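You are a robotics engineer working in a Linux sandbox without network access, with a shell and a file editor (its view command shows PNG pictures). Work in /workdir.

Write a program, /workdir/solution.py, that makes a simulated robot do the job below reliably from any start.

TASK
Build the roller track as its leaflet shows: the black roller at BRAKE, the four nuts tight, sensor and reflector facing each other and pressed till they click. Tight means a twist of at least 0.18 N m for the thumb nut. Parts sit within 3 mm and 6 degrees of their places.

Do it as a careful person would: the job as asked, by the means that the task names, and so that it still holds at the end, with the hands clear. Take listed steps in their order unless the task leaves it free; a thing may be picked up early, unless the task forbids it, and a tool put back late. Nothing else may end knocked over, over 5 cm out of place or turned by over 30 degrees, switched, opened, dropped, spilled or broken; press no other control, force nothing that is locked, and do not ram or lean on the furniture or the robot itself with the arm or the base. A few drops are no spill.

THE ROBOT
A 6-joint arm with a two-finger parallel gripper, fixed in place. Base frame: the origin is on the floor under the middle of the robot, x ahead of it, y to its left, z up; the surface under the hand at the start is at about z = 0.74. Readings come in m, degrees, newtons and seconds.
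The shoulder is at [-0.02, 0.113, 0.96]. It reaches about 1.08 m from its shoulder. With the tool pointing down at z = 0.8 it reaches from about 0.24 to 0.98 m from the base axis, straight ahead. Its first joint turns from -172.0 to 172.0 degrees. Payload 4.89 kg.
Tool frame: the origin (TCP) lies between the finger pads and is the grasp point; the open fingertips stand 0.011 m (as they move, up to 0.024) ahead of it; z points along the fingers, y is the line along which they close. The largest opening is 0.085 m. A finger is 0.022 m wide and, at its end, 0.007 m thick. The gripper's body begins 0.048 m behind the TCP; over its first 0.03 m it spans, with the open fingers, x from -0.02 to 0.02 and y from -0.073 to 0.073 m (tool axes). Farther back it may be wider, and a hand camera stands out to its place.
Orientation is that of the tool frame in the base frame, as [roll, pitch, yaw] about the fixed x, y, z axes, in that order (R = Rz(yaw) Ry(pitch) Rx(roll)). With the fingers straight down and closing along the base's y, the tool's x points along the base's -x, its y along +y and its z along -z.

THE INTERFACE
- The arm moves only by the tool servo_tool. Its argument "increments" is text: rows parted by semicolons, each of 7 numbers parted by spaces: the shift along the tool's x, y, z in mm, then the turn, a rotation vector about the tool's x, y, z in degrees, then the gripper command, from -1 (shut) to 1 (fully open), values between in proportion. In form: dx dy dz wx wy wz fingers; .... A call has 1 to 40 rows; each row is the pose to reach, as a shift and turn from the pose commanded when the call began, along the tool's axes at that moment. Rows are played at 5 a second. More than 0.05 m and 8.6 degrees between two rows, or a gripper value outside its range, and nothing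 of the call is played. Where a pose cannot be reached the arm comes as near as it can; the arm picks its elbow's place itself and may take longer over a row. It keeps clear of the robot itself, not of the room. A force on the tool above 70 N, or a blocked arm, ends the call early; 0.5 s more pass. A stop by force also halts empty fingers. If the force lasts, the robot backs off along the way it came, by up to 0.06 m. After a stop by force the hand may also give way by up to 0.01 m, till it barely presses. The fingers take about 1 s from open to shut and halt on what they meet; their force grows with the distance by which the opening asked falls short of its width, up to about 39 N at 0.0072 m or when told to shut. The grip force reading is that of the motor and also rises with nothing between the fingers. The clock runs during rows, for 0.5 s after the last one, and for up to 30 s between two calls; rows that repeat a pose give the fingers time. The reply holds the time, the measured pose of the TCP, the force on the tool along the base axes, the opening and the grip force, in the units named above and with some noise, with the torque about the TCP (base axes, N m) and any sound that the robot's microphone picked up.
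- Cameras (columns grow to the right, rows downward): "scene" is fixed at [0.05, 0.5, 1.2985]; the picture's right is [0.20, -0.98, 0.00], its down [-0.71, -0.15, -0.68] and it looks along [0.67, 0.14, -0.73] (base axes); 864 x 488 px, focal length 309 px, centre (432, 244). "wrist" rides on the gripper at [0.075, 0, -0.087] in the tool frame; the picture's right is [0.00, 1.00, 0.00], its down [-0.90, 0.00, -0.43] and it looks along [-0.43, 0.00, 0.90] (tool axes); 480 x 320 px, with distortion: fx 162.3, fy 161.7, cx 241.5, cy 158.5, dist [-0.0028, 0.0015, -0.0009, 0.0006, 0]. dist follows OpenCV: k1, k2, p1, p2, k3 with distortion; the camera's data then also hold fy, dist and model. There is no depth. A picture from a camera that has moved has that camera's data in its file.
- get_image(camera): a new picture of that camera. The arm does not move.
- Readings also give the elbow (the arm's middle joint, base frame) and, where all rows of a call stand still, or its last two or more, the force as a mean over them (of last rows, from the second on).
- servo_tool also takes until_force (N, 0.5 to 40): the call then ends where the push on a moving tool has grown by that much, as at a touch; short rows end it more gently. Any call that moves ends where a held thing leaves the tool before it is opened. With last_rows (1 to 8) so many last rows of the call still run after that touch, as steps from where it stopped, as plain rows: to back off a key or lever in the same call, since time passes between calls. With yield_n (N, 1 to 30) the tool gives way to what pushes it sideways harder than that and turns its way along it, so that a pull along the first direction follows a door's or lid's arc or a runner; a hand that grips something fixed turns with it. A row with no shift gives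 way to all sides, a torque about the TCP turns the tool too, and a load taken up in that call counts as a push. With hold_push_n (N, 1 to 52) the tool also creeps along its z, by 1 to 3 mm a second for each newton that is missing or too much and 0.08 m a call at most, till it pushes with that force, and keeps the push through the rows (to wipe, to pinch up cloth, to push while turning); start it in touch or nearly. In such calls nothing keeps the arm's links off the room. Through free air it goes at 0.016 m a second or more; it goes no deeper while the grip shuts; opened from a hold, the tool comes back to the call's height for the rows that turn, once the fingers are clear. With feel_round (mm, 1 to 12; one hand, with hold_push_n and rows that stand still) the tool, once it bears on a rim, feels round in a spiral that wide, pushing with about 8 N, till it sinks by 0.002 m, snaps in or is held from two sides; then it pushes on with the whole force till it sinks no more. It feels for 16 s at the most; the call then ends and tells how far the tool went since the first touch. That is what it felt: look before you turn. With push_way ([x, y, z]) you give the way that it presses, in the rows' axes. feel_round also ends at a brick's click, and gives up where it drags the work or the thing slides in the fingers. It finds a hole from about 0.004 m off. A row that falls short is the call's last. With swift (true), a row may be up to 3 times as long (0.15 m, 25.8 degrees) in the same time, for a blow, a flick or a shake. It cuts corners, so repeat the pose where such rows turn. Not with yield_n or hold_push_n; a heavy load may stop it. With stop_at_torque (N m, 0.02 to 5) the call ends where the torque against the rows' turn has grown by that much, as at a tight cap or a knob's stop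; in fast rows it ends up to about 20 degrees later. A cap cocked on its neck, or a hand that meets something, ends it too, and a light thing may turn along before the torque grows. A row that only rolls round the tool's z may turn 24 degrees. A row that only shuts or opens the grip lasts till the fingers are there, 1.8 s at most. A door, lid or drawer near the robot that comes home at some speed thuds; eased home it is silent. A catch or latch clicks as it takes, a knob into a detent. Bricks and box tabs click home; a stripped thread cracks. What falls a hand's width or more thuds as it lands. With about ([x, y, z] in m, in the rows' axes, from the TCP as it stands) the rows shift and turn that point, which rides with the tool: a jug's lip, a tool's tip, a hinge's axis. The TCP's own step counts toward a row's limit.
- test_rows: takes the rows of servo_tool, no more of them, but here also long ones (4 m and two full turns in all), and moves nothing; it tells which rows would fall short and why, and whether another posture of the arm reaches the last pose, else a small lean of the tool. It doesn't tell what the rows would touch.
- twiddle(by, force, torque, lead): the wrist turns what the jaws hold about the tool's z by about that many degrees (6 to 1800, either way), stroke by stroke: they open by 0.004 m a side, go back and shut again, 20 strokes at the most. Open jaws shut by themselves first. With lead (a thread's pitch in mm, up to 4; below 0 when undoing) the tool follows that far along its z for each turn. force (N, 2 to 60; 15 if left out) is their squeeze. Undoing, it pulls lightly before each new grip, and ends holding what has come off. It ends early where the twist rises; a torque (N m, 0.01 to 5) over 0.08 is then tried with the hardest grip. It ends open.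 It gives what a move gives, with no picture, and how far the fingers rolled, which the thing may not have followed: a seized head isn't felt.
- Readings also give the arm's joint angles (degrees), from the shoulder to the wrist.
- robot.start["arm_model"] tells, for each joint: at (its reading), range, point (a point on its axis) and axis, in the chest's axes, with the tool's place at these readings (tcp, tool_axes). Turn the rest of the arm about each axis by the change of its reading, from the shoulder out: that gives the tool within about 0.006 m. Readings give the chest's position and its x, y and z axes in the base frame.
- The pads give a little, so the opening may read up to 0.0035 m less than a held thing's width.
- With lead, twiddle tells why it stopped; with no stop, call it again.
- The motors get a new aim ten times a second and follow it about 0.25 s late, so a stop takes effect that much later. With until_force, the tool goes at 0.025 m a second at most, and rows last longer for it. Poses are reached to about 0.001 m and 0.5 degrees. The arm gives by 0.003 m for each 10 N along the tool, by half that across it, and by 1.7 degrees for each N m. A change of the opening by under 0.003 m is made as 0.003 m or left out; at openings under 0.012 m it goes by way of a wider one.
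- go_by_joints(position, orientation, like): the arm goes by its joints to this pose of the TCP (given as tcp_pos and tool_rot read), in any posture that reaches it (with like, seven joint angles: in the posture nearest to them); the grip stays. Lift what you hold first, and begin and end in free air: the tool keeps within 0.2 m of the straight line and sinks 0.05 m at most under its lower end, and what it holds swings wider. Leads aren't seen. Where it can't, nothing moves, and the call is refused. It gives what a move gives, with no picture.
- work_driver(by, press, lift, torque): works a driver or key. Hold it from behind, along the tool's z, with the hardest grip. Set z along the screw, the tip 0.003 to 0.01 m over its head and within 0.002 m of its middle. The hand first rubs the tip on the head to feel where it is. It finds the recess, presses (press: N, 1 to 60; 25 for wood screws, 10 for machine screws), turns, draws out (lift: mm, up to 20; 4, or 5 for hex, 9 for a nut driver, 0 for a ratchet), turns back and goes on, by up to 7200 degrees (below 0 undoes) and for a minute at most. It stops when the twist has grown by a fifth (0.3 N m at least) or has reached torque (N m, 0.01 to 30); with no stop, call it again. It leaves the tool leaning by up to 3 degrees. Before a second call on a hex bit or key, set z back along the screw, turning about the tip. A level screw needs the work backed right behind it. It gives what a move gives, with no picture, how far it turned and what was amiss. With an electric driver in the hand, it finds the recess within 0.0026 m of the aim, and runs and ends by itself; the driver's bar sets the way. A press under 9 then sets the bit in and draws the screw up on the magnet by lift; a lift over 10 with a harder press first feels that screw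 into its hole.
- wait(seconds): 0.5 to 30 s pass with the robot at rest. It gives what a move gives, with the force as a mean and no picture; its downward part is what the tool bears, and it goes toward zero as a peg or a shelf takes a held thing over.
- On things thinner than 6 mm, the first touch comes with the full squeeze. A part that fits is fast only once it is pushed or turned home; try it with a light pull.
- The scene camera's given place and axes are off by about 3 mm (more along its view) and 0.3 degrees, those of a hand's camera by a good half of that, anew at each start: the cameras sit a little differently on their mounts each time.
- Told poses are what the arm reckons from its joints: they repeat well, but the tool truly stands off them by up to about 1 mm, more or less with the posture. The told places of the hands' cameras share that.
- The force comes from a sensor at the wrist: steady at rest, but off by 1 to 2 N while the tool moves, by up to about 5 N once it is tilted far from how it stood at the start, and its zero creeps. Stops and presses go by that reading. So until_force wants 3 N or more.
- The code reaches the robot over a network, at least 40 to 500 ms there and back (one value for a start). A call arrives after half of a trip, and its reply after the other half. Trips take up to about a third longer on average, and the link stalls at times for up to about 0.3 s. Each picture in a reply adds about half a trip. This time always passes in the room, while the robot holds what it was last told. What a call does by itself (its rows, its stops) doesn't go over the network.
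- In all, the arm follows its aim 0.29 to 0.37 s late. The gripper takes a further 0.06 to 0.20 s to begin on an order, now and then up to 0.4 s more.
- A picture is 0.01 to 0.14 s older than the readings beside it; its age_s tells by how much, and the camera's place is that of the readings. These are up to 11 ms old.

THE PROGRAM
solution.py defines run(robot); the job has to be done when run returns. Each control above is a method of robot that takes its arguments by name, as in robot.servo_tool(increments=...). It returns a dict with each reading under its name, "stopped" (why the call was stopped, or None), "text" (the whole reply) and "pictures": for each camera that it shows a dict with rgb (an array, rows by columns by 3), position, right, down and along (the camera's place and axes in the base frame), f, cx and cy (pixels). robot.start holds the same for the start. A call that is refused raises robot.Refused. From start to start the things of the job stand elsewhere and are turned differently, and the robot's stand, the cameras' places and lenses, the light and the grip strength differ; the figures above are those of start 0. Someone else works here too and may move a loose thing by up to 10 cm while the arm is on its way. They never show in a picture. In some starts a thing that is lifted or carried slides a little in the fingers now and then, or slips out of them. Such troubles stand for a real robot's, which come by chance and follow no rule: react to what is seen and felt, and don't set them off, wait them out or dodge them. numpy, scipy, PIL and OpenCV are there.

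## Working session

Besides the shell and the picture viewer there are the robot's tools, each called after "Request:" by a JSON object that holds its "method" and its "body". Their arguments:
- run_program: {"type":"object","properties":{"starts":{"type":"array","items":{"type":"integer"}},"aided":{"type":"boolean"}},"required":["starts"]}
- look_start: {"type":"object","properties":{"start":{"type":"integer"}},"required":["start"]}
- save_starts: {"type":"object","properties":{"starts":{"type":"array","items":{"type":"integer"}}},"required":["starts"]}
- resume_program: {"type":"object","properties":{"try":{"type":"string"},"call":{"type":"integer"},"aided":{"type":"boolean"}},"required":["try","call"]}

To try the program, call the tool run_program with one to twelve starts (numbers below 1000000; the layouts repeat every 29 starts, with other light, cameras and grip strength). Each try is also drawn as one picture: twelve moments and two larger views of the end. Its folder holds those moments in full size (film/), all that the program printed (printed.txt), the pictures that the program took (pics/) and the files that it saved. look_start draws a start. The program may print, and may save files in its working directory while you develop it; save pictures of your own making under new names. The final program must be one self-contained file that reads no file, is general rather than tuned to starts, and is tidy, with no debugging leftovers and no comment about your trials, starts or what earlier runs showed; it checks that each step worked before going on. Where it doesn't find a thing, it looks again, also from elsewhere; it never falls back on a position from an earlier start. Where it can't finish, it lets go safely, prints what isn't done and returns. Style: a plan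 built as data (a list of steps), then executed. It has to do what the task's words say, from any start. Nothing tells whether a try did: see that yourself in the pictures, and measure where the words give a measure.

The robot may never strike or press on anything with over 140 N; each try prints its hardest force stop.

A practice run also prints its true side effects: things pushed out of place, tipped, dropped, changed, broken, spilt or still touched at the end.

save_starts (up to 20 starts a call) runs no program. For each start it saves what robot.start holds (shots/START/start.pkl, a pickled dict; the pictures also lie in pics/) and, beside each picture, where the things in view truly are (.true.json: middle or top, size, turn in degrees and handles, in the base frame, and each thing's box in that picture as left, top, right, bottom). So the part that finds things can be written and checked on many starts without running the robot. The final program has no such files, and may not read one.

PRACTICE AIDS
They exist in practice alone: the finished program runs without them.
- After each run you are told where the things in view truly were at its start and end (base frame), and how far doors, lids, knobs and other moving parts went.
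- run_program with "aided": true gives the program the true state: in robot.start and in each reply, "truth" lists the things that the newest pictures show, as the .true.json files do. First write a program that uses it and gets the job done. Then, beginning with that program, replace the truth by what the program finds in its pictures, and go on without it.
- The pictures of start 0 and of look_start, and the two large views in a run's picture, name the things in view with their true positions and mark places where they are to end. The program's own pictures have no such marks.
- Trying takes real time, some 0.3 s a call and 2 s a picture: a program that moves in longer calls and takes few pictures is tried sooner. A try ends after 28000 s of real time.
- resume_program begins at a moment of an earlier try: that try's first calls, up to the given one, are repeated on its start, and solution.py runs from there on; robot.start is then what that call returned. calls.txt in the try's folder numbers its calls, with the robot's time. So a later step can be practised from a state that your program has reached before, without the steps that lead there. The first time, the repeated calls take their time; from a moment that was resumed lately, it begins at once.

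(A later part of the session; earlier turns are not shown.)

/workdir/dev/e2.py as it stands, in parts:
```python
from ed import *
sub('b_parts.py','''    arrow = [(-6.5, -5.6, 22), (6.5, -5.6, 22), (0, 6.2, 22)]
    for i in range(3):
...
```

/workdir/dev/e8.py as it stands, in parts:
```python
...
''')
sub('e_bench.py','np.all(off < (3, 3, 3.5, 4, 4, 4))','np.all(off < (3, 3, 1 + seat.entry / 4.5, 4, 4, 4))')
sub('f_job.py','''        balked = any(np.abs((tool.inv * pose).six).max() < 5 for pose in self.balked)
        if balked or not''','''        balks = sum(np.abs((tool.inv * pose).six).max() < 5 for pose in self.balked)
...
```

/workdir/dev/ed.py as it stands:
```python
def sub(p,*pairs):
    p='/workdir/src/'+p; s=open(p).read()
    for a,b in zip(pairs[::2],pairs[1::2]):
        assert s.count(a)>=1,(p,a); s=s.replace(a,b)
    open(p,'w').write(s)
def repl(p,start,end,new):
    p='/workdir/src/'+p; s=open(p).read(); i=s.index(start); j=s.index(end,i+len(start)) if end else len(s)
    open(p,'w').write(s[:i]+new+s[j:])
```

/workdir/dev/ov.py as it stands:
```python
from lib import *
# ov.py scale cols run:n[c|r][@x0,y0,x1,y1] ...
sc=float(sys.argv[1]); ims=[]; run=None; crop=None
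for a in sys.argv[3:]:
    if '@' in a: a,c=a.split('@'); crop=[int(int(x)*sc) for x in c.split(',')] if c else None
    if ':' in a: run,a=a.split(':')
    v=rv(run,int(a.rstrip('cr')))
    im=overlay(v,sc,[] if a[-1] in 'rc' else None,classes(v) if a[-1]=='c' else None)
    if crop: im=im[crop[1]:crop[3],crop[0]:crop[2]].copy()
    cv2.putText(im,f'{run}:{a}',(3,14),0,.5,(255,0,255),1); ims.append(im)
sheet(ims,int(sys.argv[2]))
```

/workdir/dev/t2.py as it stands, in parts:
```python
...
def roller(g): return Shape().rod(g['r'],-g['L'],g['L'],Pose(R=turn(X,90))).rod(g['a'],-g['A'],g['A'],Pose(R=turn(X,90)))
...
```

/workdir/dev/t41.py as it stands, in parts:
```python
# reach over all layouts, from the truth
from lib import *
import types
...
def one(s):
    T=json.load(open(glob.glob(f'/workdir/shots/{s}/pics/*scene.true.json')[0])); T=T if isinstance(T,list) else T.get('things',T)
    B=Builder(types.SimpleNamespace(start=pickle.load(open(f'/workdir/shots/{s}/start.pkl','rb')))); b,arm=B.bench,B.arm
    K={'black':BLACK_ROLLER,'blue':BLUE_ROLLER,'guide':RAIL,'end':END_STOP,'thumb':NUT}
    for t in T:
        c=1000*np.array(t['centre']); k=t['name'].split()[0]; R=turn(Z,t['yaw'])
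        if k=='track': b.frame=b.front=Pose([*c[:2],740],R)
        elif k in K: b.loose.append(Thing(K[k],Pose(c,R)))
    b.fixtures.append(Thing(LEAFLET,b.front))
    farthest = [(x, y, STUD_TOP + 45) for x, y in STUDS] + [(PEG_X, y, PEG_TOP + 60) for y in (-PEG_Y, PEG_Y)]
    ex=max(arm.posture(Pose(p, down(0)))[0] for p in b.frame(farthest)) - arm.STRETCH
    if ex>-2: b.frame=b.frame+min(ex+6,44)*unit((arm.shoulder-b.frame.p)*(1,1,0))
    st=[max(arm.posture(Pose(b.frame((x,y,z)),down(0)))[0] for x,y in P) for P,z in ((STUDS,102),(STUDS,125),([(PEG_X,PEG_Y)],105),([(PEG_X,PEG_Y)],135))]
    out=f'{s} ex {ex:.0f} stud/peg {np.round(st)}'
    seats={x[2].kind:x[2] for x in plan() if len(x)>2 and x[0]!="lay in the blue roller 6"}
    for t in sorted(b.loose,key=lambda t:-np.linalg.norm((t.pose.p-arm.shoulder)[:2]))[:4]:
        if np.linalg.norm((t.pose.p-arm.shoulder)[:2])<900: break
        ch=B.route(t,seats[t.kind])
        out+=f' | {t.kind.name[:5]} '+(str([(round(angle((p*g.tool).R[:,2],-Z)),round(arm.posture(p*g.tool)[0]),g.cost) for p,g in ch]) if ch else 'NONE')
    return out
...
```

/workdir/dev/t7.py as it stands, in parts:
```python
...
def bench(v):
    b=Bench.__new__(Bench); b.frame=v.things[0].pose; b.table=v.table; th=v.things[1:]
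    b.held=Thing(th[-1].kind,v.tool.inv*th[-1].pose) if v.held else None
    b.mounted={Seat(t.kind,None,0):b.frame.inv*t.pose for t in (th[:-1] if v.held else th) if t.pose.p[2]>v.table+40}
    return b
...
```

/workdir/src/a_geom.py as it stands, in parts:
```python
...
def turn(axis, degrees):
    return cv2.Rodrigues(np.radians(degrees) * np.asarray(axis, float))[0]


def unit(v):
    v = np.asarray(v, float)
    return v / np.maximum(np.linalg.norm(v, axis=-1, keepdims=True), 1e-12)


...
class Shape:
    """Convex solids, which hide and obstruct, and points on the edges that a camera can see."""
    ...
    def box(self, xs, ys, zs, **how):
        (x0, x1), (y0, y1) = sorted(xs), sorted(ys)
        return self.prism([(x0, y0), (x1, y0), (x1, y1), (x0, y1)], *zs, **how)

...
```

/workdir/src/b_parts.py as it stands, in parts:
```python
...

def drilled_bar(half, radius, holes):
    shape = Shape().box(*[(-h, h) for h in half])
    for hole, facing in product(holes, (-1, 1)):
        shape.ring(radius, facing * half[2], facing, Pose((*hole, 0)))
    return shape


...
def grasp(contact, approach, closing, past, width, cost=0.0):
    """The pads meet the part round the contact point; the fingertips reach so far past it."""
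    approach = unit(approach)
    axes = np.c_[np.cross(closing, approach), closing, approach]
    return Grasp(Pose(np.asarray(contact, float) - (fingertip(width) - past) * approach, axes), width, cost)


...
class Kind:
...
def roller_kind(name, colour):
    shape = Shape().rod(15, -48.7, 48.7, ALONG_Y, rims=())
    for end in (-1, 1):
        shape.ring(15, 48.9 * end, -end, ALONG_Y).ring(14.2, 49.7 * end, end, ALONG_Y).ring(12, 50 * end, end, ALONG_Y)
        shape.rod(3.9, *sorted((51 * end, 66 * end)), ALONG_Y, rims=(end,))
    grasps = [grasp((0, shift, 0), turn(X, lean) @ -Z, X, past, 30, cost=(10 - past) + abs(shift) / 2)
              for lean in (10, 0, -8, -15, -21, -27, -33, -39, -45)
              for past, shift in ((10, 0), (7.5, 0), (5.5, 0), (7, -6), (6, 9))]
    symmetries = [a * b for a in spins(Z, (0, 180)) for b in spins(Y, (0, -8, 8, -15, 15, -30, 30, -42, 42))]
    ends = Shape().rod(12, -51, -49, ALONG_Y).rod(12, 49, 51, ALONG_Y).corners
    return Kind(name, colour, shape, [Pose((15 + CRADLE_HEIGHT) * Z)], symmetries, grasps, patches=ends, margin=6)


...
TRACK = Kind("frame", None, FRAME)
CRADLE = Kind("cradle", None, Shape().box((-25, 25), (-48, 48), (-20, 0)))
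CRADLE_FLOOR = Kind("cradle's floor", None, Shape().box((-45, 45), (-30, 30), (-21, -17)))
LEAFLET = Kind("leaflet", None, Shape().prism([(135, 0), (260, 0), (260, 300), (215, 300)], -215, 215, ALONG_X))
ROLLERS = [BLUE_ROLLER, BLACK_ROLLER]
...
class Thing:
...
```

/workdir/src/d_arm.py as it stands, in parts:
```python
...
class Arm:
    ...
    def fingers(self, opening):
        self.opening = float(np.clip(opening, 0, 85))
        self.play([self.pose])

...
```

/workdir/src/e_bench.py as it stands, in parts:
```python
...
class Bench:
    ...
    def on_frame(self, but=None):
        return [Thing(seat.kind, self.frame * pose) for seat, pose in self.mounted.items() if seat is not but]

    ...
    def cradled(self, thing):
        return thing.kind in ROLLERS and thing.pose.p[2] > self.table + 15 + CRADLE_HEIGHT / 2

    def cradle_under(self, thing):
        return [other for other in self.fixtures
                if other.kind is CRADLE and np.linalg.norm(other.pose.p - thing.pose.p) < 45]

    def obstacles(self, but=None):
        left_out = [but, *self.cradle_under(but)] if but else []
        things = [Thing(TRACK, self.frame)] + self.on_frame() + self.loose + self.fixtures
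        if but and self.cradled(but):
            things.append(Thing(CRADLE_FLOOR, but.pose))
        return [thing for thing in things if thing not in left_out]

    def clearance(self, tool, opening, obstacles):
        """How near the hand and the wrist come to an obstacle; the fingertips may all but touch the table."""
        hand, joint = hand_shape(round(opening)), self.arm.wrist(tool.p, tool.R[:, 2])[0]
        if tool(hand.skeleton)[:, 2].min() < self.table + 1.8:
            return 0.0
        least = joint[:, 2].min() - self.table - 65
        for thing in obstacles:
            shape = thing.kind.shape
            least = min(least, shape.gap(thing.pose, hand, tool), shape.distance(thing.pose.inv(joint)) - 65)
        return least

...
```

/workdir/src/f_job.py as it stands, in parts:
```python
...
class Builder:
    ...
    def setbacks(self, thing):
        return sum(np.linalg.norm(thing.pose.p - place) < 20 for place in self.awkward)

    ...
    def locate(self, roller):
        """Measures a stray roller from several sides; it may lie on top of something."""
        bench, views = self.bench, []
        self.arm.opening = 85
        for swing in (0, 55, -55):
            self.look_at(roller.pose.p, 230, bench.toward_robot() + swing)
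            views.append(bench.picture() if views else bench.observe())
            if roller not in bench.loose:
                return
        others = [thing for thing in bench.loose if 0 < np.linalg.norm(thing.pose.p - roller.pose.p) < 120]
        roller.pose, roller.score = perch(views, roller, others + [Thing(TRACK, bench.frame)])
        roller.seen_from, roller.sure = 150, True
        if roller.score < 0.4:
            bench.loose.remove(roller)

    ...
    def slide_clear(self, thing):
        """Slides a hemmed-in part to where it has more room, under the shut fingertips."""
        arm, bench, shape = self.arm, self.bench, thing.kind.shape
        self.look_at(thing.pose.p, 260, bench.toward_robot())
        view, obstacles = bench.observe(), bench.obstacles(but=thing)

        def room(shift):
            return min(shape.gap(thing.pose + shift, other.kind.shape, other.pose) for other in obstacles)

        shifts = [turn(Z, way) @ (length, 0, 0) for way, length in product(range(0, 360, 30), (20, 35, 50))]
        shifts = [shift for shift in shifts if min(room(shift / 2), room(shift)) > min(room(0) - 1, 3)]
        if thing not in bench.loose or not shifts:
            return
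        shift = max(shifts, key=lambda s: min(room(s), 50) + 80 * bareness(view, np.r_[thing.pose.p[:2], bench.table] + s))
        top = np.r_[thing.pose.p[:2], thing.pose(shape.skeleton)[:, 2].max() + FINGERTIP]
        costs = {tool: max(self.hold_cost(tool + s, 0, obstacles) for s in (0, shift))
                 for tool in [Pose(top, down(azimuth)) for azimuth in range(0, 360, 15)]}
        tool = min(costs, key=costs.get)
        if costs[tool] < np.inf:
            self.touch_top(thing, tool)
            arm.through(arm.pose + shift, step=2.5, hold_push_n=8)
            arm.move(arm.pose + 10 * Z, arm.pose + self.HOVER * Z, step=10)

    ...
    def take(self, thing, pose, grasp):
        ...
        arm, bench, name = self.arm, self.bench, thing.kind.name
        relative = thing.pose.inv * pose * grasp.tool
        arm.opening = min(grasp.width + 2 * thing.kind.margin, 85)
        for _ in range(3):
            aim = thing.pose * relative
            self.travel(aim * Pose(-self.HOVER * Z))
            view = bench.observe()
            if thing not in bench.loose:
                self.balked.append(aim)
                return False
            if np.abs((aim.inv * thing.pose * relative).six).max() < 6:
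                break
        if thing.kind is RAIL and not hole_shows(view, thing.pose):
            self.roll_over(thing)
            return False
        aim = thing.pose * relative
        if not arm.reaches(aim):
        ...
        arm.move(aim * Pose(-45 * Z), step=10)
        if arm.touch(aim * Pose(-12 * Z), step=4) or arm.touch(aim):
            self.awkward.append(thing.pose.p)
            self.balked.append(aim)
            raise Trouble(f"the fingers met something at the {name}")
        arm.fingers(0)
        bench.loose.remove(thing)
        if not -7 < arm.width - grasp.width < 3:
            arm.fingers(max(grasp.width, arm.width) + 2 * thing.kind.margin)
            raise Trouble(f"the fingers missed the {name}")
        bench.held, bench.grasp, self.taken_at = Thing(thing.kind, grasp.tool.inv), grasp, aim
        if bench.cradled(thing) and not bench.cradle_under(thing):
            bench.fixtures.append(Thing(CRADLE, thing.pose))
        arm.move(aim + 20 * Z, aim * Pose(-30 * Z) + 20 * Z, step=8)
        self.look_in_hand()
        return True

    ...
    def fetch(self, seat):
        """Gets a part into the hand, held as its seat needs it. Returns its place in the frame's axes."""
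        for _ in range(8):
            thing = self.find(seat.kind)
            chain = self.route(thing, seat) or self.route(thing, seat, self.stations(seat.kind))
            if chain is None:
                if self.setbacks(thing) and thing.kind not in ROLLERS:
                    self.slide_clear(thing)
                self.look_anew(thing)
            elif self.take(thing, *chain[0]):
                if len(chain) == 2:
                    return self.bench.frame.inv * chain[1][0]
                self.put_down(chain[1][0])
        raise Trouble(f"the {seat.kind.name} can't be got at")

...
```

Request:
{"method": "run_program", "body": {"starts": [54,56,57,58,55], "aided": true}}

```text
start 54: the program ran to its end; ended at 3353 s after 1242 calls; force stops 0; side effects: rt roller was dropped, not set down; rt roller was dropped, not set down; rt roller was dropped, not set down; picture: runs/042_start54/film.png
truly, at the start (base frame, m): track frame middle [0.629, 0.53, 0.784], turned -46.0 degrees; black brake roller middle [0.338, 0.708, 0.761], turned -72.0 degrees; blue roller middle [0.301, 0.822, 0.761], turned -72.0 degrees; blue roller middle [0.319, 0.765, 0.761], turned -72.0 degrees; blue roller middle [0.356, 0.651, 0.761], turned -72.0 degrees; blue roller middle [0.815, 0.351, 0.761], turned -42.0 degrees; blue roller middle [0.86, 0.311, 0.761], turned -42.0 degrees; blue roller middle [0.905, 0.271, 0.761], turned -42.0 degrees; guide rail middle [0.493, 0.346, 0.748], turned -43.0 degrees; guide rail middle [0.514, 0.455, 0.748], turned -43.0 degrees; end stop middle [0.739, 0.094, 0.758], turned 88.0 degrees; thumb nut middle [0.238, 0.613, 0.747], turned -135.0 degrees; thumb nut middle [0.809, 0.024, 0.747], turned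 142.0 degrees; thumb nut middle [0.386, 0.504, 0.747], turned -30.0 degrees; thumb nut middle [0.767, 0.228, 0.747], turned 126.0 degrees; light sensor middle [0.673, 0.262, 0.751], turned 167.0 degrees
truly, at the end (base frame, m): track frame middle [0.629, 0.53, 0.784], turned -46.0 degrees; black brake roller middle [0.526, 0.634, 0.787], turned -46.0 degrees; blue roller middle [0.689, 0.471, 0.787], turned 134.0 degrees; blue roller middle [0.656, 0.504, 0.787], turned -46.0 degrees; blue roller middle [0.559, 0.603, 0.787], turned -46.0 degrees; blue roller middle [0.763, 0.388, 0.755], turned -45.0 degrees; blue roller middle [0.624, 0.536, 0.787], turned 134.0 degrees; blue roller middle [0.592, 0.57, 0.787], turned -46.0 degrees; guide rail middle [0.493, 0.346, 0.748], turned -43.0 degrees; guide rail middle [0.514, 0.455, 0.748], turned -43.0 degrees; end stop middle [0.739, 0.094, 0.758], turned 88.0 degrees; thumb nut middle [0.238, 0.613, 0.747], turned -135.0 degrees; thumb nut middle [0.809, 0.024, 0.747], turned 142.0 degrees; thumb nut middle [0.386, 0.504, 0.747], turned -30.0 degrees; thumb nut middle [0.767, 0.228, 0.747], turned 126.0 degrees; light sensor middle [0.673, 0.262, 0.751], turned 167.0 degrees
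drop: stopped in row 5: the held thing left the tool; the commanded pose is now 
lay in the blue roller 3: stopped in row 8: the held thing left the tool; the co
lay in the blue roller 6: the blue roller can't be got at
lay in the blue roller 6: the blue roller can't be got at
lay in the blue roller 6: the blue roller can't be got at
lay in the blue roller 6: the blue roller can't be got at
lay in the blue roller 6: the blue roller can't be got at
lay in the blue roller 6: the blue roller can't be got at
Not done: lay in the blue roller 6

start 56: the program ran to its end; ended at 782 s after 368 calls; force stops 0; side effects: none; picture: runs/042_start56/film.png
truly, at the start (base frame, m): track frame middle [0.581, 0.665, 0.784], turned -48.0 degrees; black brake roller middle [0.304, 0.845, 0.761], turned -83.0 degrees; blue roller middle [0.29, 0.965, 0.761], turned -83.0 degrees; blue roller middle [0.297, 0.905, 0.761], turned -83.0 degrees; blue roller middle [0.312, 0.786, 0.761], turned -83.0 degrees; blue roller middle [0.807, 0.498, 0.761], turned -47.0 degrees; blue roller middle [0.848, 0.454, 0.761], turned -47.0 degrees; blue roller middle [0.89, 0.41, 0.761], turned -47.0 degrees; guide rail middle [0.373, 0.53, 0.748], turned -36.0 degrees; guide rail middle [0.522, 0.464, 0.748], turned -45.0 degrees; end stop middle [0.521, 0.374, 0.758], turned -99.0 degrees; thumb nut middle [0.224, 0.713, 0.747], turned -173.0 degrees; thumb nut middle [0.65, 0.259, 0.747], turned -2.0 degrees; thumb nut middle [0.371, 0.637, 0.747], turned 19.0 degrees; thumb nut middle [0.798, 0.271, 0.747], turned -155.0 degrees; light sensor middle [0.703, 0.442, 0.751], turned 50.0 degrees
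truly, at the end (base frame, m): track frame middle [0.56, 0.64, 0.784], turned -48.0 degrees; black brake roller middle [0.463, 0.749, 0.787], turned -48.0 degrees; blue roller middle [0.555, 0.645, 0.787], turned 133.0 degrees; blue roller middle [0.648, 0.543, 0.787], turned -48.0 degrees; blue roller middle [0.525, 0.68, 0.787], turned -48.0 degrees; blue roller middle [0.494, 0.714, 0.787], turned -48.0 degrees; blue roller middle [0.587, 0.612, 0.787], turned -48.0 degrees; blue roller middle [0.617, 0.578, 0.787], turned -48.0 degrees; guide rail middle [0.373, 0.53, 0.748], turned -36.0 degrees; guide rail middle [0.522, 0.464, 0.748], turned -45.0 degrees; end stop middle [0.521, 0.374, 0.758], turned -99.0 degrees; thumb nut middle [0.224, 0.713, 0.747], turned -173.0 degrees; thumb nut middle [0.371, 0.637, 0.747], turned 19.0 degrees; thumb nut middle [0.798, 0.271, 0.747], turned -155.0 degrees; light sensor middle [0.703, 0.442, 0.751], turned 50.0 degrees; reflector middle [0.747, 0.331, 0.75], turned 161.0 degrees
drop: stopped in row 6: the held thing left the tool; the commanded pose is now 
The roller track is built.

start 57: the program ran to its end; ended at 804 s after 349 calls; force stops 0; side effects: none; picture: runs/042_start57/film.png
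truly, at the start (base frame, m): track frame middle [0.669, 0.536, 0.784], turned -52.0 degrees; black brake roller middle [0.488, 0.8, 0.761], turned -21.0 degrees; blue roller middle [0.376, 0.843, 0.761], turned -21.0 degrees; blue roller middle [0.432, 0.822, 0.761], turned -21.0 degrees; blue roller middle [0.544, 0.778, 0.761], turned -21.0 degrees; blue roller middle [0.912, 0.365, 0.761], turned -56.0 degrees; blue roller middle [0.946, 0.316, 0.761], turned -56.0 degrees; blue roller middle [0.98, 0.266, 0.761], turned -56.0 degrees; guide rail middle [0.543, 0.387, 0.748], turned 132.0 degrees; guide rail middle [0.562, 0.428, 0.748], turned -46.0 degrees; end stop middle [0.68, 0.226, 0.758], turned -167.0 degrees; thumb nut middle [0.32, 0.656, 0.747], turned -156.0 degrees; thumb nut middle [0.846, 0.112, 0.747], turned 132.0 degrees; thumb nut middle [0.388, 0.671, 0.747], turned -75.0 degrees; thumb nut middle [0.859, 0.207, 0.747], turned 59.0 degrees; light sensor middle [0.798, 0.295, 0.751], turned -109.0 degrees
truly, at the end (base frame, m): track frame middle [0.669, 0.536, 0.784], turned -52.0 degrees; black brake roller middle [0.578, 0.65, 0.787], turned 128.0 degrees; blue roller middle [0.665, 0.542, 0.787], turned -52.0 degrees; blue roller middle [0.694, 0.506, 0.787], turned -52.0 degrees; blue roller middle [0.516, 0.766, 0.761], turned 155.0 degrees; blue roller middle [0.607, 0.614, 0.787], turned -52.0 degrees; blue roller middle [0.636, 0.578, 0.787], turned -52.0 degrees; guide rail middle [0.543, 0.387, 0.748], turned 132.0 degrees; guide rail middle [0.562, 0.428, 0.748], turned -46.0 degrees; end stop middle [0.68, 0.226, 0.758], turned -167.0 degrees; thumb nut middle [0.32, 0.656, 0.747], turned -156.0 degrees; thumb nut middle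 [0.388, 0.671, 0.747], turned -75.0 degrees; roller cradle middle [0.442, 0.823, 0.75], turned -25.0 degrees; side bolts carton middle [0.694, 1.013, 0.77], turned -48.0 degrees; axle clips carton middle [0.583, 1.135, 0.765], turned -41.0 degrees; roller track leaflet middle [0.953, 0.64, 0.873], turned -37.0 degrees
drop: the fingers missed the blue roller
drop: the fingers missed the blue roller
drop: the fingers missed the blue roller
drop: the fingers missed the blue roller
drop: the fingers missed the blue roller
drop: the fingers missed the blue roller
Not done: drop, lay in the blue roller 5, drop, lay in the blue roller

start 58: the program ran to its end; ended at 817 s after 322 calls; force stops 0; side effects: none; picture: runs/042_start58/film.png
truly, at the start (base frame, m): track frame middle [0.537, 0.594, 0.784], turned -45.0 degrees; black brake roller middle [0.337, 0.845, 0.761], turned -32.0 degrees; blue roller middle [0.235, 0.909, 0.761], turned -32.0 degrees; blue roller middle [0.286, 0.877, 0.761], turned -32.0 degrees; blue roller middle [0.388, 0.813, 0.761], turned -32.0 degrees; blue roller middle [0.722, 0.424, 0.761], turned -40.0 degrees; blue roller middle [0.769, 0.386, 0.761], turned -40.0 degrees; blue roller middle [0.815, 0.347, 0.761], turned -40.0 degrees; guide rail middle [0.375, 0.417, 0.748], turned -43.0 degrees; guide rail middle [0.456, 0.478, 0.748], turned -42.0 degrees; end stop middle [0.603, 0.167, 0.758], turned -47.0 degrees; thumb nut middle [0.179, 0.547, 0.747], turned -147.0 degrees; thumb nut middle [0.631, 0.126, 0.747], turned 108.0 degrees; thumb nut middle [0.31, 0.631, 0.747], turned -115.0 degrees; thumb nut middle [0.735, 0.276, 0.747], turned 18.0 degrees; light sensor middle [0.584, 0.337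, 0.751], turned -131.0 degrees
truly, at the end (base frame, m): track frame middle [0.537, 0.594, 0.784], turned -45.0 degrees; black brake roller middle [0.434, 0.698, 0.787], turned -46.0 degrees; blue roller middle [0.234, 0.91, 0.761], turned -32.0 degrees; blue roller middle [0.532, 0.601, 0.787], turned -45.0 degrees; blue roller middle [0.5, 0.633, 0.787], turned -45.0 degrees; blue roller middle [0.468, 0.666, 0.787], turned -45.0 degrees; blue roller middle [0.787, 0.402, 0.76], turned -43.0 degrees; blue roller middle [0.821, 0.347, 0.761], turned -40.0 degrees; guide rail middle [0.375, 0.417, 0.748], turned -43.0 degrees; guide rail middle [0.456, 0.478, 0.748], turned -42.0 degrees; end stop middle [0.603, 0.167, 0.758], turned -47.0 degrees; thumb nut middle [0.179, 0.547, 0.747], turned -147.0 degrees; thumb nut middle [0.631, 0.126, 0.747], turned 108.0 degrees; thumb nut middle [0.31, 0.631, 0.747], turned -115.0 degrees; thumb nut middle [0.735, 0.276, 0.747], turned 18.0 degrees; light sensor middle [0.584, 0.337, 0.751], turned -131.0 degrees
lay in the blue roller 4: the fingers missed the blue roller
lay in the blue roller 4: the fingers missed the blue roller
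lay in the blue roller 4: the fingers missed the blue roller
lay in the blue roller 4: the fingers missed the blue roller
lay in the blue roller 4: the fingers missed the blue roller
lay in the blue roller 4: the fingers missed the blue roller
Not done: lay in the blue roller 4, drop, lay in the blue roller 5, dr

start 55: the program ran to its end; ended at 3271 s after 1138 calls; force stops 0; side effects: none; picture: runs/042_start55/film.png
truly, at the start (base frame, m): track frame middle [0.652, 0.528, 0.784], turned -45.0 degrees; black brake roller middle [0.429, 0.834, 0.761], turned -24.0 degrees; blue roller middle [0.32, 0.883, 0.761], turned -24.0 degrees; blue roller middle [0.374, 0.858, 0.761], turned -24.0 degrees; blue roller middle [0.483, 0.809, 0.761], turned -24.0 degrees; blue roller middle [0.82, 0.373, 0.761], turned -47.0 degrees; blue roller middle [0.861, 0.329, 0.761], turned -47.0 degrees; blue roller middle [0.901, 0.285, 0.761], turned -47.0 degrees; guide rail middle [0.529, 0.3, 0.748], turned -48.0 degrees; guide rail middle [0.507, 0.45, 0.748], turned -46.0 degrees; end stop middle [0.967, 0.175, 0.758], turned -106.0 degrees; thumb nut middle [0.297, 0.617, 0.747], turned 27.0 degrees; thumb nut middle [0.721, 0.15, 0.747], turned 42.0 degrees; thumb nut middle [0.395, 0.492, 0.747], turned -160.0 degrees; thumb nut middle [0.726, 0.289, 0.747], turned 26.0 degrees; light sensor middle [0.65, 0.296, 0.751], turned -117.0 degrees
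truly, at the end (base frame, m): track frame middle [0.652, 0.528, 0.784], turned -45.0 degrees; black brake roller middle [0.548, 0.631, 0.787], turned -45.0 degrees; blue roller middle [0.678, 0.5, 0.787], turned -45.0 degrees; blue roller middle [0.646, 0.533, 0.787], turned -45.0 degrees; blue roller middle [0.614, 0.567, 0.787], turned -45.0 degrees; blue roller middle [0.796, 0.394, 0.755], turned 134.0 degrees; blue roller middle [0.581, 0.598, 0.787], turned -45.0 degrees; blue roller middle [0.711, 0.468, 0.787], turned 135.0 degrees; guide rail middle [0.529, 0.3, 0.748], turned -48.0 degrees; guide rail middle [0.507, 0.45, 0.748], turned -46.0 degrees; end stop middle [0.967, 0.175, 0.758], turned -106.0 degrees; thumb nut middle [0.297, 0.617, 0.747], turned 27.0 degrees; thumb nut middle [0.721, 0.15, 0.747], turned 42.0 degrees; thumb nut middle [0.395, 0.492, 0.747], turned -160.0 degrees; thumb nut middle [0.705, 0.272, 0.747], turned -28.0 degrees; light sensor middle [0.65, 0.296, 0.751], turned -117.0 degrees
drop: the blue roller can't be got at
drop: the blue roller can't be got at
drop: the blue roller can't be got at
drop: the blue roller can't be got at
drop: the blue roller can't be got at
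drop: the blue roller can't be got at
Not done: drop, lay in the blue roller 6
```

```bash
cd /workdir/runs; for s in 54 56 57 58 55; do echo "--- $s"; grep -E "DROP|TROUBLE|survey|locate|look_anew|None" 042_start$s/log.txt | cut -c1-130 | tr '\n' '|' | cut -c1-1500; echo; done
```

```text
--- 54
 survey| survey| locate|!! TROUBLE stopped in row 5: the held thing left the tool; the commanded pose is now the measured one| locate|DROP 2 69 []| locate|DROP 2 120 [(array([210.,  -3.,  15.]), 90)]| locate| route 7.1s blue roller [209.  -2.  15.] None| route 7.5s blue roller [209.  -2.  15.] None| look_anew|DROP 2 165 [(array([210.,  -3.,  15.]), 90)]| locate|DROP 0 206 [(array([210.,  -3.,  15.]), 90)]| locate|!! TROUBLE stopped in row 8: the held thing left the tool; the commanded pose is now the measured one| locate|DROP 1 266 [(array([210.,  -3.,  15.]), 90)]| locate|DROP 2 307 [(array([210.,  -3.,  15.]), 90)]| locate| locate|DROP 2 354 [(array([194.,  -3.,  15.]), 90)]| survey| locate| route 8.4s blue roller [193. -12.  15.] None| route 8.5s blue roller [193. -12.  15.] None| look_anew| locate| route 6.3s blue roller [199.  -3.   3.] None| route 6.3s blue roller [199.  -3.   3.] None| look_anew| survey| locate| route 8.2s blue roller [194.  -2.  14.] None| route 8.3s blue roller [194.  -2.  14.] None| look_anew| locate| route 8.3s blue roller [193.  -2.  15.] None| route 8.3s blue roller [193.  -2.  15.] None| look_anew| locate| route 8.3s blue roller [193. -13.  15.] None| route 8.3s blue roller [193. -13.  15.] None| look_anew| survey| survey| survey| survey| locate| route 8.3s blue roller [193.  -1.  15.] None| route 7.9s blue roller [193.  -1.  15.] None| look_anew| survey| locate| route 7.8s blue roller [193.  -1.  15.] None| route 7.7s blue roller [193.  -1.  15

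--- 56
 survey|DROP 2 45 []| locate| locate|DROP 2 88 []|!! TROUBLE stopped in row 6: the held thing left the tool; the commanded pose is now the measured one| locate|DROP 0 142 []| locate| locate|DROP 2 189 []| locate| locate| locate|DROP 3 238 []|DROP 0 273 []| locate| survey| survey| locate|DROP 1 332 [(array([-278.,  -30.,   19.]), 86)]| locate| survey| locate|

--- 57
 survey|DROP 3 37 [(array([-314.,    4.,   29.]), 86)]| survey| survey| locate|DROP 2 90 [(array([386.,  78.,  35.]), 90)]| locate| locate|DROP 3 133 []| locate|DROP 0 174 []| locate|DROP 1 215 []| locate|!! TROUBLE the fingers missed the blue roller| locate|!! TROUBLE the fingers missed the blue roller| locate|!! TROUBLE the fingers missed the blue roller| locate|!! TROUBLE the fingers missed the blue roller| locate|!! TROUBLE the fingers missed the blue roller| locate|!! TROUBLE the fingers missed the blue roller|

--- 58
 survey|DROP 2 37 []| survey| survey| locate|DROP 2 90 [(array([234.,  10.,  35.]), 90)]| locate|DROP 0 131 []| locate|DROP 2 171 []|DROP 3 206 []| locate|!! TROUBLE the fingers missed the blue roller| locate|!! TROUBLE the fingers missed the blue roller| locate|!! TROUBLE the fingers missed the blue roller| locate|!! TROUBLE the fingers missed the blue roller| locate|!! TROUBLE the fingers missed the blue roller| locate|!! TROUBLE the fingers missed the blue roller|

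--- 55
 survey|DROP 2 37 []| survey| survey| locate|DROP 2 90 [(array([193.,  10.,  15.]), 90)]| locate|DROP 2 131 [(array([198.,  10.,  15.]), 90)]|DROP 0 166 [(array([198.,  10.,  15.]), 90)]| locate|DROP 1 206 [(array([198.,  10.,  15.]), 90)]| locate| survey| locate| route 7.7s blue roller [198.  10.  14.] None| route 7.7s blue roller [198.  10.  14.] None| look_anew| locate|DROP 2 268 [(array([193.,  11.,  15.]), 90), (array([234., -85.,  19.]), 95)]| locate| locate| locate| route 8.5s blue roller [193.  10.  14.] None| route 8.7s blue roller [193.  10.  14.] None| look_anew| locate| route 8.7s blue roller [193.  10.  15.] None| route 8.7s blue roller [193.  10.  15.] None| look_anew| survey| survey| locate| survey| locate| route 8.3s blue roller [193.  11.  14.] None| route 8.1s blue roller [193.  11.  14.] None| look_anew| locate| route 8.2s blue roller [193.  11.  15.] None| route 8.3s blue roller [193.  11.  15.] None| look_anew| locate| locate| route 8.0s blue roller [193.  10.  15.] None| route 7.8s blue roller [193.  10.  15.] None| look_anew| survey| locate| route 7.7s blue roller [193.  10.  14.] None| route 7.8s blue roller [193.  10.  14.] None| look_anew| locate| route 7.8s blue roller [193.  10.  14.] None| route 8.0s blue roller [193.  10.  14.] None| look_anew| locate| survey| locate| route 7.7s blue roller [193.  11.  15.] None| route 7.6s blue roller [193.  11.  15.] None| look_anew|!! TROUBLE the blue roller can't be got at| locate| locate| route 7.9s blue rol
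```

```bash
cd /workdir/runs; for s in 57 58; do grep -B22 -m1 "TROUBLE the fingers missed" 042_start$s/log.txt | grep -v err | cut -c1-170; grep -B3 "TROUBLE the fingers missed" 042_start$s/log.txt | grep -o " w [0-9.]*" | tr '\n' ' '; echo; done
```

```text
   #235 picture
  observe 0.2s 11 new: gone:
   #236 t501 servo  15 p [-237.29 20.41 141.05] F [-0.3 -0.3  0.6] w 85.3 
   #237 picture
   #238 t506 servo  22 p [-277.55 18.95 141.55] F [-0.7  0.1 -0.3] w 85.3 
   #239 picture
 route 3.9s blue roller [-257.   36.   21.] [(15, -24, 2.5), (15, -18, 2.5)]
 take
   #240 t520 servo  21 p [-238.02 43.60 103.85] F [0.7 0.2 0.4] w 42.5 
   #241 picture
  observe 0.2s 11 new: gone:
   #242 t522 servo  4 p [-244.98 41.60 79.55] F [0.3 0.5 0.4] w 42.5 
   #243 t524 servo {'until_force': 6} 10 p [-251.94 37.17 47.65] F [ 0.6 -0.1  1.3] w 42.5 
   #244 t527 servo {'until_force': 6} 8 p [-255.16 36.02 36.55] F [0.7 0.5 0.7] w 42.5 
   #245 t528 servo  1 p [-254.81 36.13 37.05] F [ 0.4 -0.7  2.5] w 36.0 
   #246 t529 servo  1 p [-254.58 35.95 36.15] F [0.4 0.  0.8] w 48.2 
!! TROUBLE the fingers missed the blue roller
 w 36.0  w 48.2  w 35.6  w 47.9  w 36.0  w 47.9  w 36.0  w 47.9  w 36.0  w 47.9  w 36.0  w 47.9 
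   #208 picture
  observe 0.4s 12 new: gone:
   #209 t500 servo  16 p [331.60 30.48 141.00] F [ 0.  -0.4  0.1] w 85.3 
   #210 picture
   #211 t507 servo  24 p [292.64 29.85 141.40] F [ 0.6 -0.6 -0.1] w 85.3 
   #212 picture
 route 5.3s blue roller [310.  45.  20.] [(15, -28, 2.5), (15, -12, 2.5)]
 take
   #213 t522 servo  19 p [290.08 38.67 103.40] F [ 0.1 -0.4  0.8] w 42.5 
   #214 picture
  observe 0.5s 12 new: gone:
   #215 t525 servo  4 p [296.71 40.01 79.40] F [-0.1 -0.1  0.4] w 42.5 
   #216 t528 servo {'until_force': 6} 10 p [305.24 42.57 46.60] F [0.1 0.  0.9] w 42.5 
   #217 t530 servo {'until_force': 6} 7 p [307.69 44.37 36.10] F [ 0.2 -0.1  1.1] w 42.8 
   #218 t532 servo  1 p [307.98 43.95 37.10] F [0.6 1.2 3.1] w 36.0 
   #219 t534 servo  1 p [307.84 43.80 36.00] F [0.5 0.2 0.4] w 48.0 
!! TROUBLE the fingers missed the blue roller
 w 36.0  w 48.0  w 40.9  w 52.7  w 40.9  w 52.7  w 40.9  w 52.7  w 41.2  w 53.3  w 35.3  w 48.0 
```

```bash
cd /workdir/dev; rm -f c.png; python3 ov.py 3 2 042_start57:235@130,70,390,240 042_start57:241r@110,40,370,210 042_start58:208@130,70,390,240 042_start58:214r@110,40,370,210
```

```text
(no output)
```

View /workdir/dev/c.png

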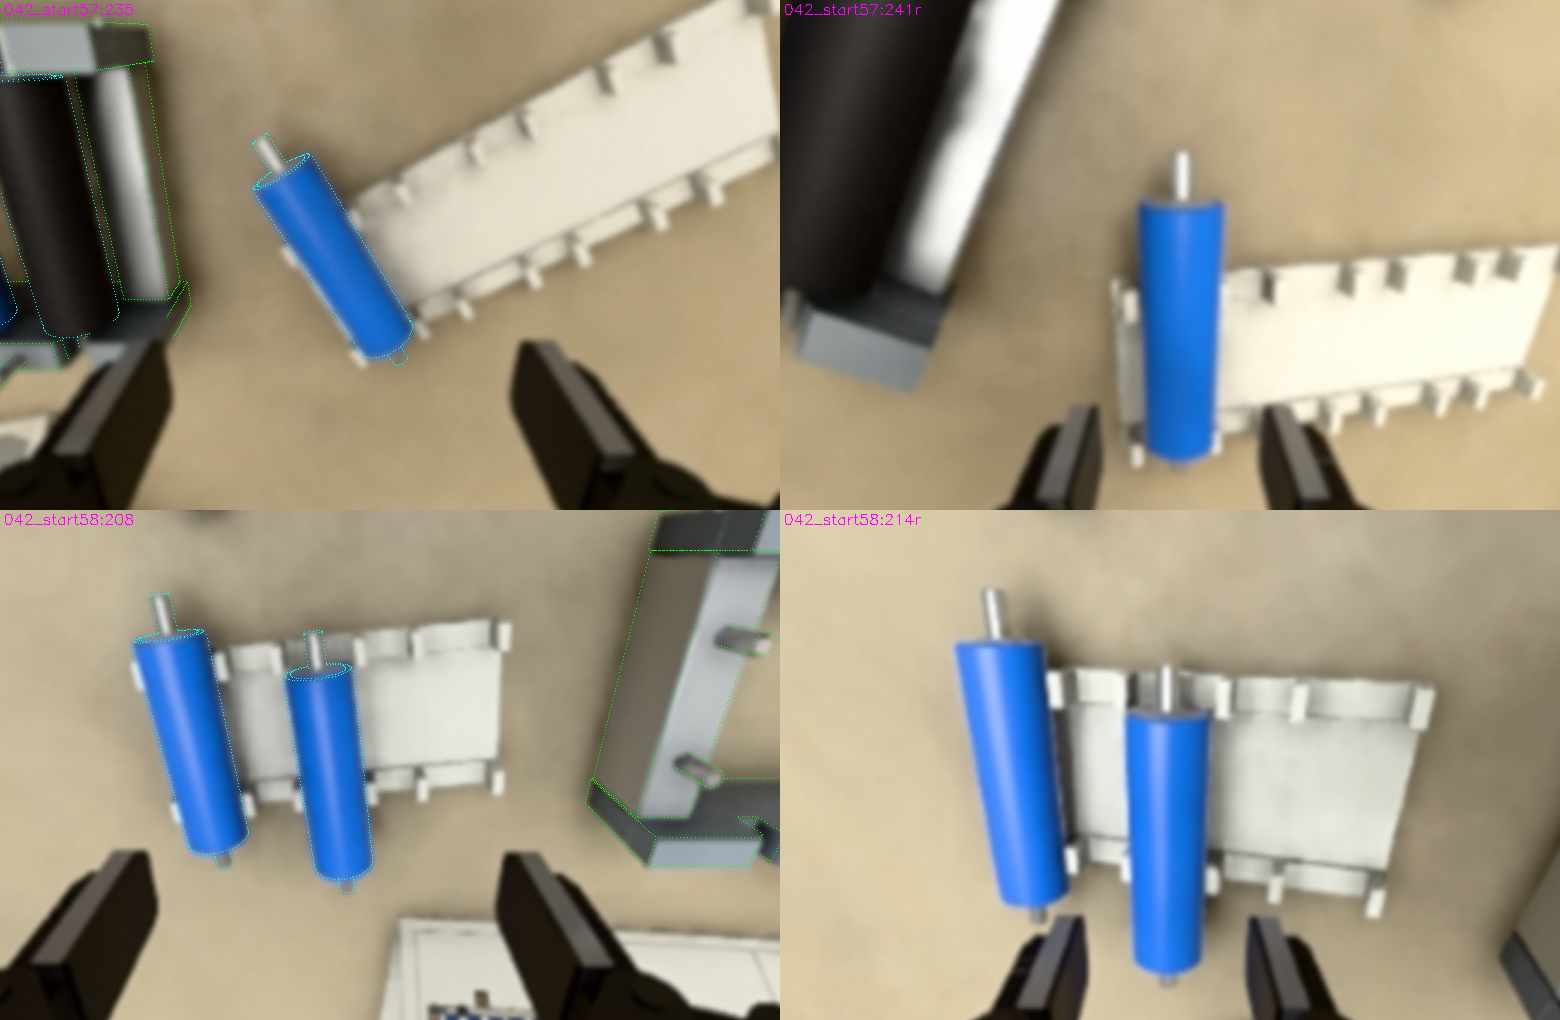

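```bash
cd /workdir/dev; python3 - <<'E'
from ed import *
sub('b_parts.py','''CRADLE = Kind("cradle", None, Shape().box((-25, 25), (-48, 48), (-20, 0)))
CRADLE_FLOOR = Kind("cradle's floor", None, Shape().box((-45, 45), (-30, 30), (-21, -17)))
''','''CRADLE = Kind("cradle", None, cradle_shape())
''',
'''def drilled_bar(''','''def cradle_shape():
    """One slot, round the middle of its roller: a floor and two rows of posts."""
    shape = Shape().box((-32, 32), (-42, 42), (-21, -17))
    return shape.box((-23, 23), (28, 42), (-17, 0)).box((-23, 23), (-42, -28), (-17, 0))


def drilled_bar(''',
'''              for past, shift in ((10, 0), (7.5, 0), (5.5, 0), (7, -6), (6, 9))]
''','''              for past, shift in ((10, 0), (7.5, 0), (5.5, 0), (7, -6), (6, 9))]
    grasps += [grasp((0, shift, 0), turn(X, lean) @ -Z, X, 7.5, 30, cost=30) for lean in (0, -15, -27) for shift in (-20, 20)]
''')
repl('e_bench.py','    def cradle_under(','    def clearance(','''    def cradle_under(self, thing):
        """The slot that a roller lies in, unless one is known there already."""
        known = any(other.kind is CRADLE and np.linalg.norm(other.pose.p - thing.pose.p) < 45 for other in self.fixtures)
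        return [Thing(CRADLE, thing.pose)] if self.cradled(thing) and not known else []

    def obstacles(self, but=None):
        things = [Thing(TRACK, self.frame)] + self.on_frame() + self.loose + self.fixtures
        return [thing for thing in things if thing is not but] + (self.cradle_under(but) if but else [])

''')
sub('f_job.py','''        if bench.cradled(thing) and not bench.cradle_under(thing):
            bench.fixtures.append(Thing(CRADLE, thing.pose))
''','''        bench.fixtures += bench.cradle_under(thing)
''',
'''            arm.fingers(max(grasp.width, arm.width) + 2 * thing.kind.margin)
''','''            self.balked += [aim, aim]
            arm.fingers(max(grasp.width, arm.width) + 2 * thing.kind.margin)
''',
'if self.setbacks(thing) and thing.kind not in ROLLERS:','if self.setbacks(thing) and not self.bench.cradled(thing):',
'''        shifts = [shift for shift in shifts if min(room(shift / 2), room(shift)) > min(room(0) - 1, 3)]
''','''        if thing.kind in ROLLERS:       # lengthwise only, or it would roll away
            shifts = [length * unit(thing.pose.R[:, 1] * (1, 1, 0)) for length in (-95, -50, 50, 95)]
        shifts = [shift for shift in shifts if min(room(shift / 2), room(shift)) > min(room(0) - 2, 3)]
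''',
'        if roller.score < 0.4:\n','        if roller.score < 0.4 or roller.pose.p[2] < bench.table + 12:\n')
sub('f_job.py','self.balked += [aim, aim]','self.balked.append(aim)')
E
sed -i 's/^from lib import \*/from lib import */' t41.py; python3 - <<'E'
import re
s=open('/workdir/dev/t41.py').read()
s=s.replace("if ex>-2: b.frame=b.frame+min(ex+6,44)*","if ex>-6: b.frame=b.frame+(min(ex+14,47)-4)*").replace("<900: break","<860: break")
open('/workdir/dev/t41.py','w').write(s)
E
time python3 t41.py | cut -c1-260
```

```text
0 ex -63 stud/peg [742. 747. 744. 750.] | blue  [(8, 805, 0.0), (0, 651, 0.0)] | blue  [(0, 798, 0.0), (0, 651, 0.0)] | black [(0, 781, 0.0), (0, 684, 0.0)] | blue  [(0, 768, 0.0), (0, 651, 0.0)]
1 ex 36 stud/peg [800. 804. 791. 796.] | blue  [(15, 790, 0.0), (15, 630, 0.0)] | blue  [(8, 798, 0.0), (8, 660, 0.0)] | blue  [(8, 783, 0.0), (8, 660, 0.0)] | blue  [(8, 805, 0.0), (0, 697, 0.0)]
2 ex -16 stud/peg [780. 784. 619. 626.] | blue  [(8, 785, 0.0), (0, 699, 0.0)] | blue  [(0, 770, 0.0), (0, 699, 0.0)] | thumb NONE | blue  [(0, 756, 0.0), (0, 699, 0.0)]
3 ex -104 stud/peg [682. 686. 532. 540.] | end s [(10, 786, 0.0), (10, 587, 0.0)]
4 ex 11 stud/peg [778. 782. 797. 802.] | blue  [(27, 789, 0.0), (27, 598, 0.0)] | blue  [(15, 804, 0.0), (15, 643, 0.0)] | blue  [(15, 782, 0.0), (15, 643, 0.0)] | blue  [(0, 779, 0.0), (0, 709, 0.0)]
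5 ex -89 stud/peg [697. 701. 717. 723.] | blue  [(0, 768, 0.0), (0, 627, 0.0)] | blue  [(0, 765, 0.0), (0, 627, 0.0)] | blue  [(0, 764, 0.0), (0, 627, 0.0)]
6 ex -82 stud/peg [706. 710. 724. 730.] | blue  [(21, 801, 0.0), (21, 546, 0.0)] | blue  [(8, 793, 0.0), (0, 636, 0.0)] | black [(0, 777, 0.0), (0, 630, 0.0)]
7 ex -4 stud/peg [797. 801. 778. 784.] | blue  [(8, 779, 0.0), (0, 683, 0.0)] | blue  [(0, 758, 0.0), (0, 683, 0.0)]
8 ex 31 stud/peg [777. 781. 797. 803.] | blue  [(40, 807, 4.5), (39, 561, 4.5)] | blue  [(33, 796, 0.0), (33, 579, 0.0)] | blue  [(21, 795, 0.0), (21, 619, 0.0)] | blue  [(0, 776, 0.0), (0, 708, 0.0)]
9 ex -80 stud/peg [721. 726. 726. 732.] | blue  [(0, 767, 0.0), (0, 633, 0.0)]
10 ex -5 stud/peg [777. 781. 797. 802.] | blue  [(21, 797, 0.0), (21, 619, 0.0)] | blue  [(15, 783, 0.0), (15, 643, 0.0)] | blue  [(8, 791, 0.0), (8, 672, 0.0)] | blue  [(8, 794, 0.0), (0, 708, 0.0)]
11 ex -87 stud/peg [703. 707. 719. 725.] | blue  [(0, 769, 0.0), (0, 632, 0.0)] | blue  [(0, 767, 0.0), (0, 632, 0.0)]
12 ex -32 stud/peg [754. 758. 774. 780.] | blue  [(17, 795, 4.5), (8, 648, 4.5)] | blue  [(8, 787, 0.0), (0, 685, 0.0)] | blue  [(0, 768, 0.0), (0, 685, 0.0)] | black [(0, 767, 0.0), (0, 688, 0.0)]
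13 ex -98 stud/peg [708. 712. 700. 706.] | blue  [(8, 779, 0.0), (8, 568, 0.0)] | blue  [(8, 775, 0.0), (8, 568, 0.0)] | blue  [(8, 774, 0.0), (8, 568, 0.0)] | black [(8, 773, 0.0), (8, 617, 0.0)]
14 ex -71 stud/peg [724. 728. 735. 741.]
15 ex -69 stud/peg [736. 740. 737. 743.] | blue  [(15, 798, 0.0), (15, 577, 0.0)] | blue  [(8, 798, 0.0), (8, 607, 0.0)] | black [(8, 797, 0.0), (0, 678, 0.0)] | blue  [(0, 790, 0.0), (0, 644, 0.0)]
16 ex -31 stud/peg [757. 761. 606. 613.] | blue  [(8, 802, 0.0), (8, 651, 0.0)] | blue  [(0, 795, 0.0), (0, 688, 0.0)] | black [(0, 761, 0.0), (0, 683, 0.0)] | blue  [(0, 752, 0.0), (0, 688, 0.0)]
17 ex -24 stud/peg [764. 768. 783. 788.] | blue  [(17, 804, 2.5), (15, 628, 2.5)] | blue  [(15, 792, 0.0), (15, 628, 0.0)] | blue  [(15, 786, 0.0), (15, 628, 0.0)] | blue  [(0, 804, 0.0), (0, 694, 0.0)]
18 ex -94 stud/peg [712. 716. 708. 714.] | blue  [(17, 805, 2.5), (15, 546, 2.5)] | blue  [(15, 785, 0.0), (15, 547, 0.0)] | black [(0, 793, 0.0), (0, 655, 0.0)] | blue  [(0, 755, 0.0), (0, 614, 0.0)]
19 ex -64 stud/peg [728. 732. 742. 748.] | blue  [(0, 785, 0.0), (0, 651, 0.0)] | blue  [(0, 754, 0.0), (0, 651, 0.0)]
20 ex 25 stud/peg [778. 782. 797. 803.] | blue  [(15, 803, 0.0), (15, 643, 0.0)] | blue  [(8, 781, 0.0), (8, 673, 0.0)] | blue  [(8, 785, 0.0), (0, 709, 0.0)] | black [(8, 802, 0.0), (0, 701, 0.0)]
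21 ex -24 stud/peg [762. 766. 783. 788.] | blue  [(27, 803, 0.0), (27, 582, 0.0)] | blue  [(15, 799, 0.0), (15, 627, 0.0)] | thumb NONE | black [(8, 800, 0.0), (0, 696, 0.0)]
22 ex -50 stud/peg [738. 743. 757. 763.] | blue  [(15, 798, 0.0), (15, 603, 0.0)] | blue  [(0, 800, 0.0), (0, 669, 0.0)] | blue  [(0, 793, 0.0), (0, 669, 0.0)] | blue  [(0, 761, 0.0), (0, 669, 0.0)]
23 ex -165 stud/peg [640. 645. 629. 636.] | blue  [(8, 800, 0.0), (0, 534, 0.0)] | blue  [(0, 789, 0.0), (0, 534, 0.0)] | black [(0, 766, 0.0), (0, 585, 0.0)]
24 ex -80 stud/peg [708. 713. 727. 732.] | blue  [(0, 779, 0.0), (0, 636, 0.0)] | blue  [(0, 754, 0.0), (0, 636, 0.0)]
25 ex -40 stud/peg [746. 750. 767. 772.] | blue  [(0, 779, 0.0), (0, 677, 0.0)]
26 ex -22 stud/peg [765. 769. 785. 790.] | end s [(10, 776, 0.0), (10, 672, 0.0)] | blue  [(8, 777, 0.0), (8, 660, 0.0)] | blue  [(0, 806, 0.0), (0, 696, 0.0)] | blue  [(0, 805, 0.0), (0, 696, 0.0)]
27 ex 25 stud/peg [797. 801. 788. 793.] | blue  [(21, 804, 4.5), (15, 626, 4.5)] | blue  [(8, 794, 0.0), (0, 694, 0.0)] | blue  [(8, 783, 0.0), (8, 657, 0.0)] | blue  [(0, 802, 0.0), (0, 694, 0.0)]
28 ex -11 stud/peg [786. 790. 796. 801.] | blue  [(15, 788, 0.0), (15, 638, 0.0)] | blue  [(8, 798, 0.0), (8, 668, 0.0)] | blue  [(8, 784, 0.0), (8, 668, 0.0)] | blue  [(8, 802, 0.0), (0, 704, 0.0)]
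real	0m18.616s
user	0m35.785s
sys	0m0.098s
```

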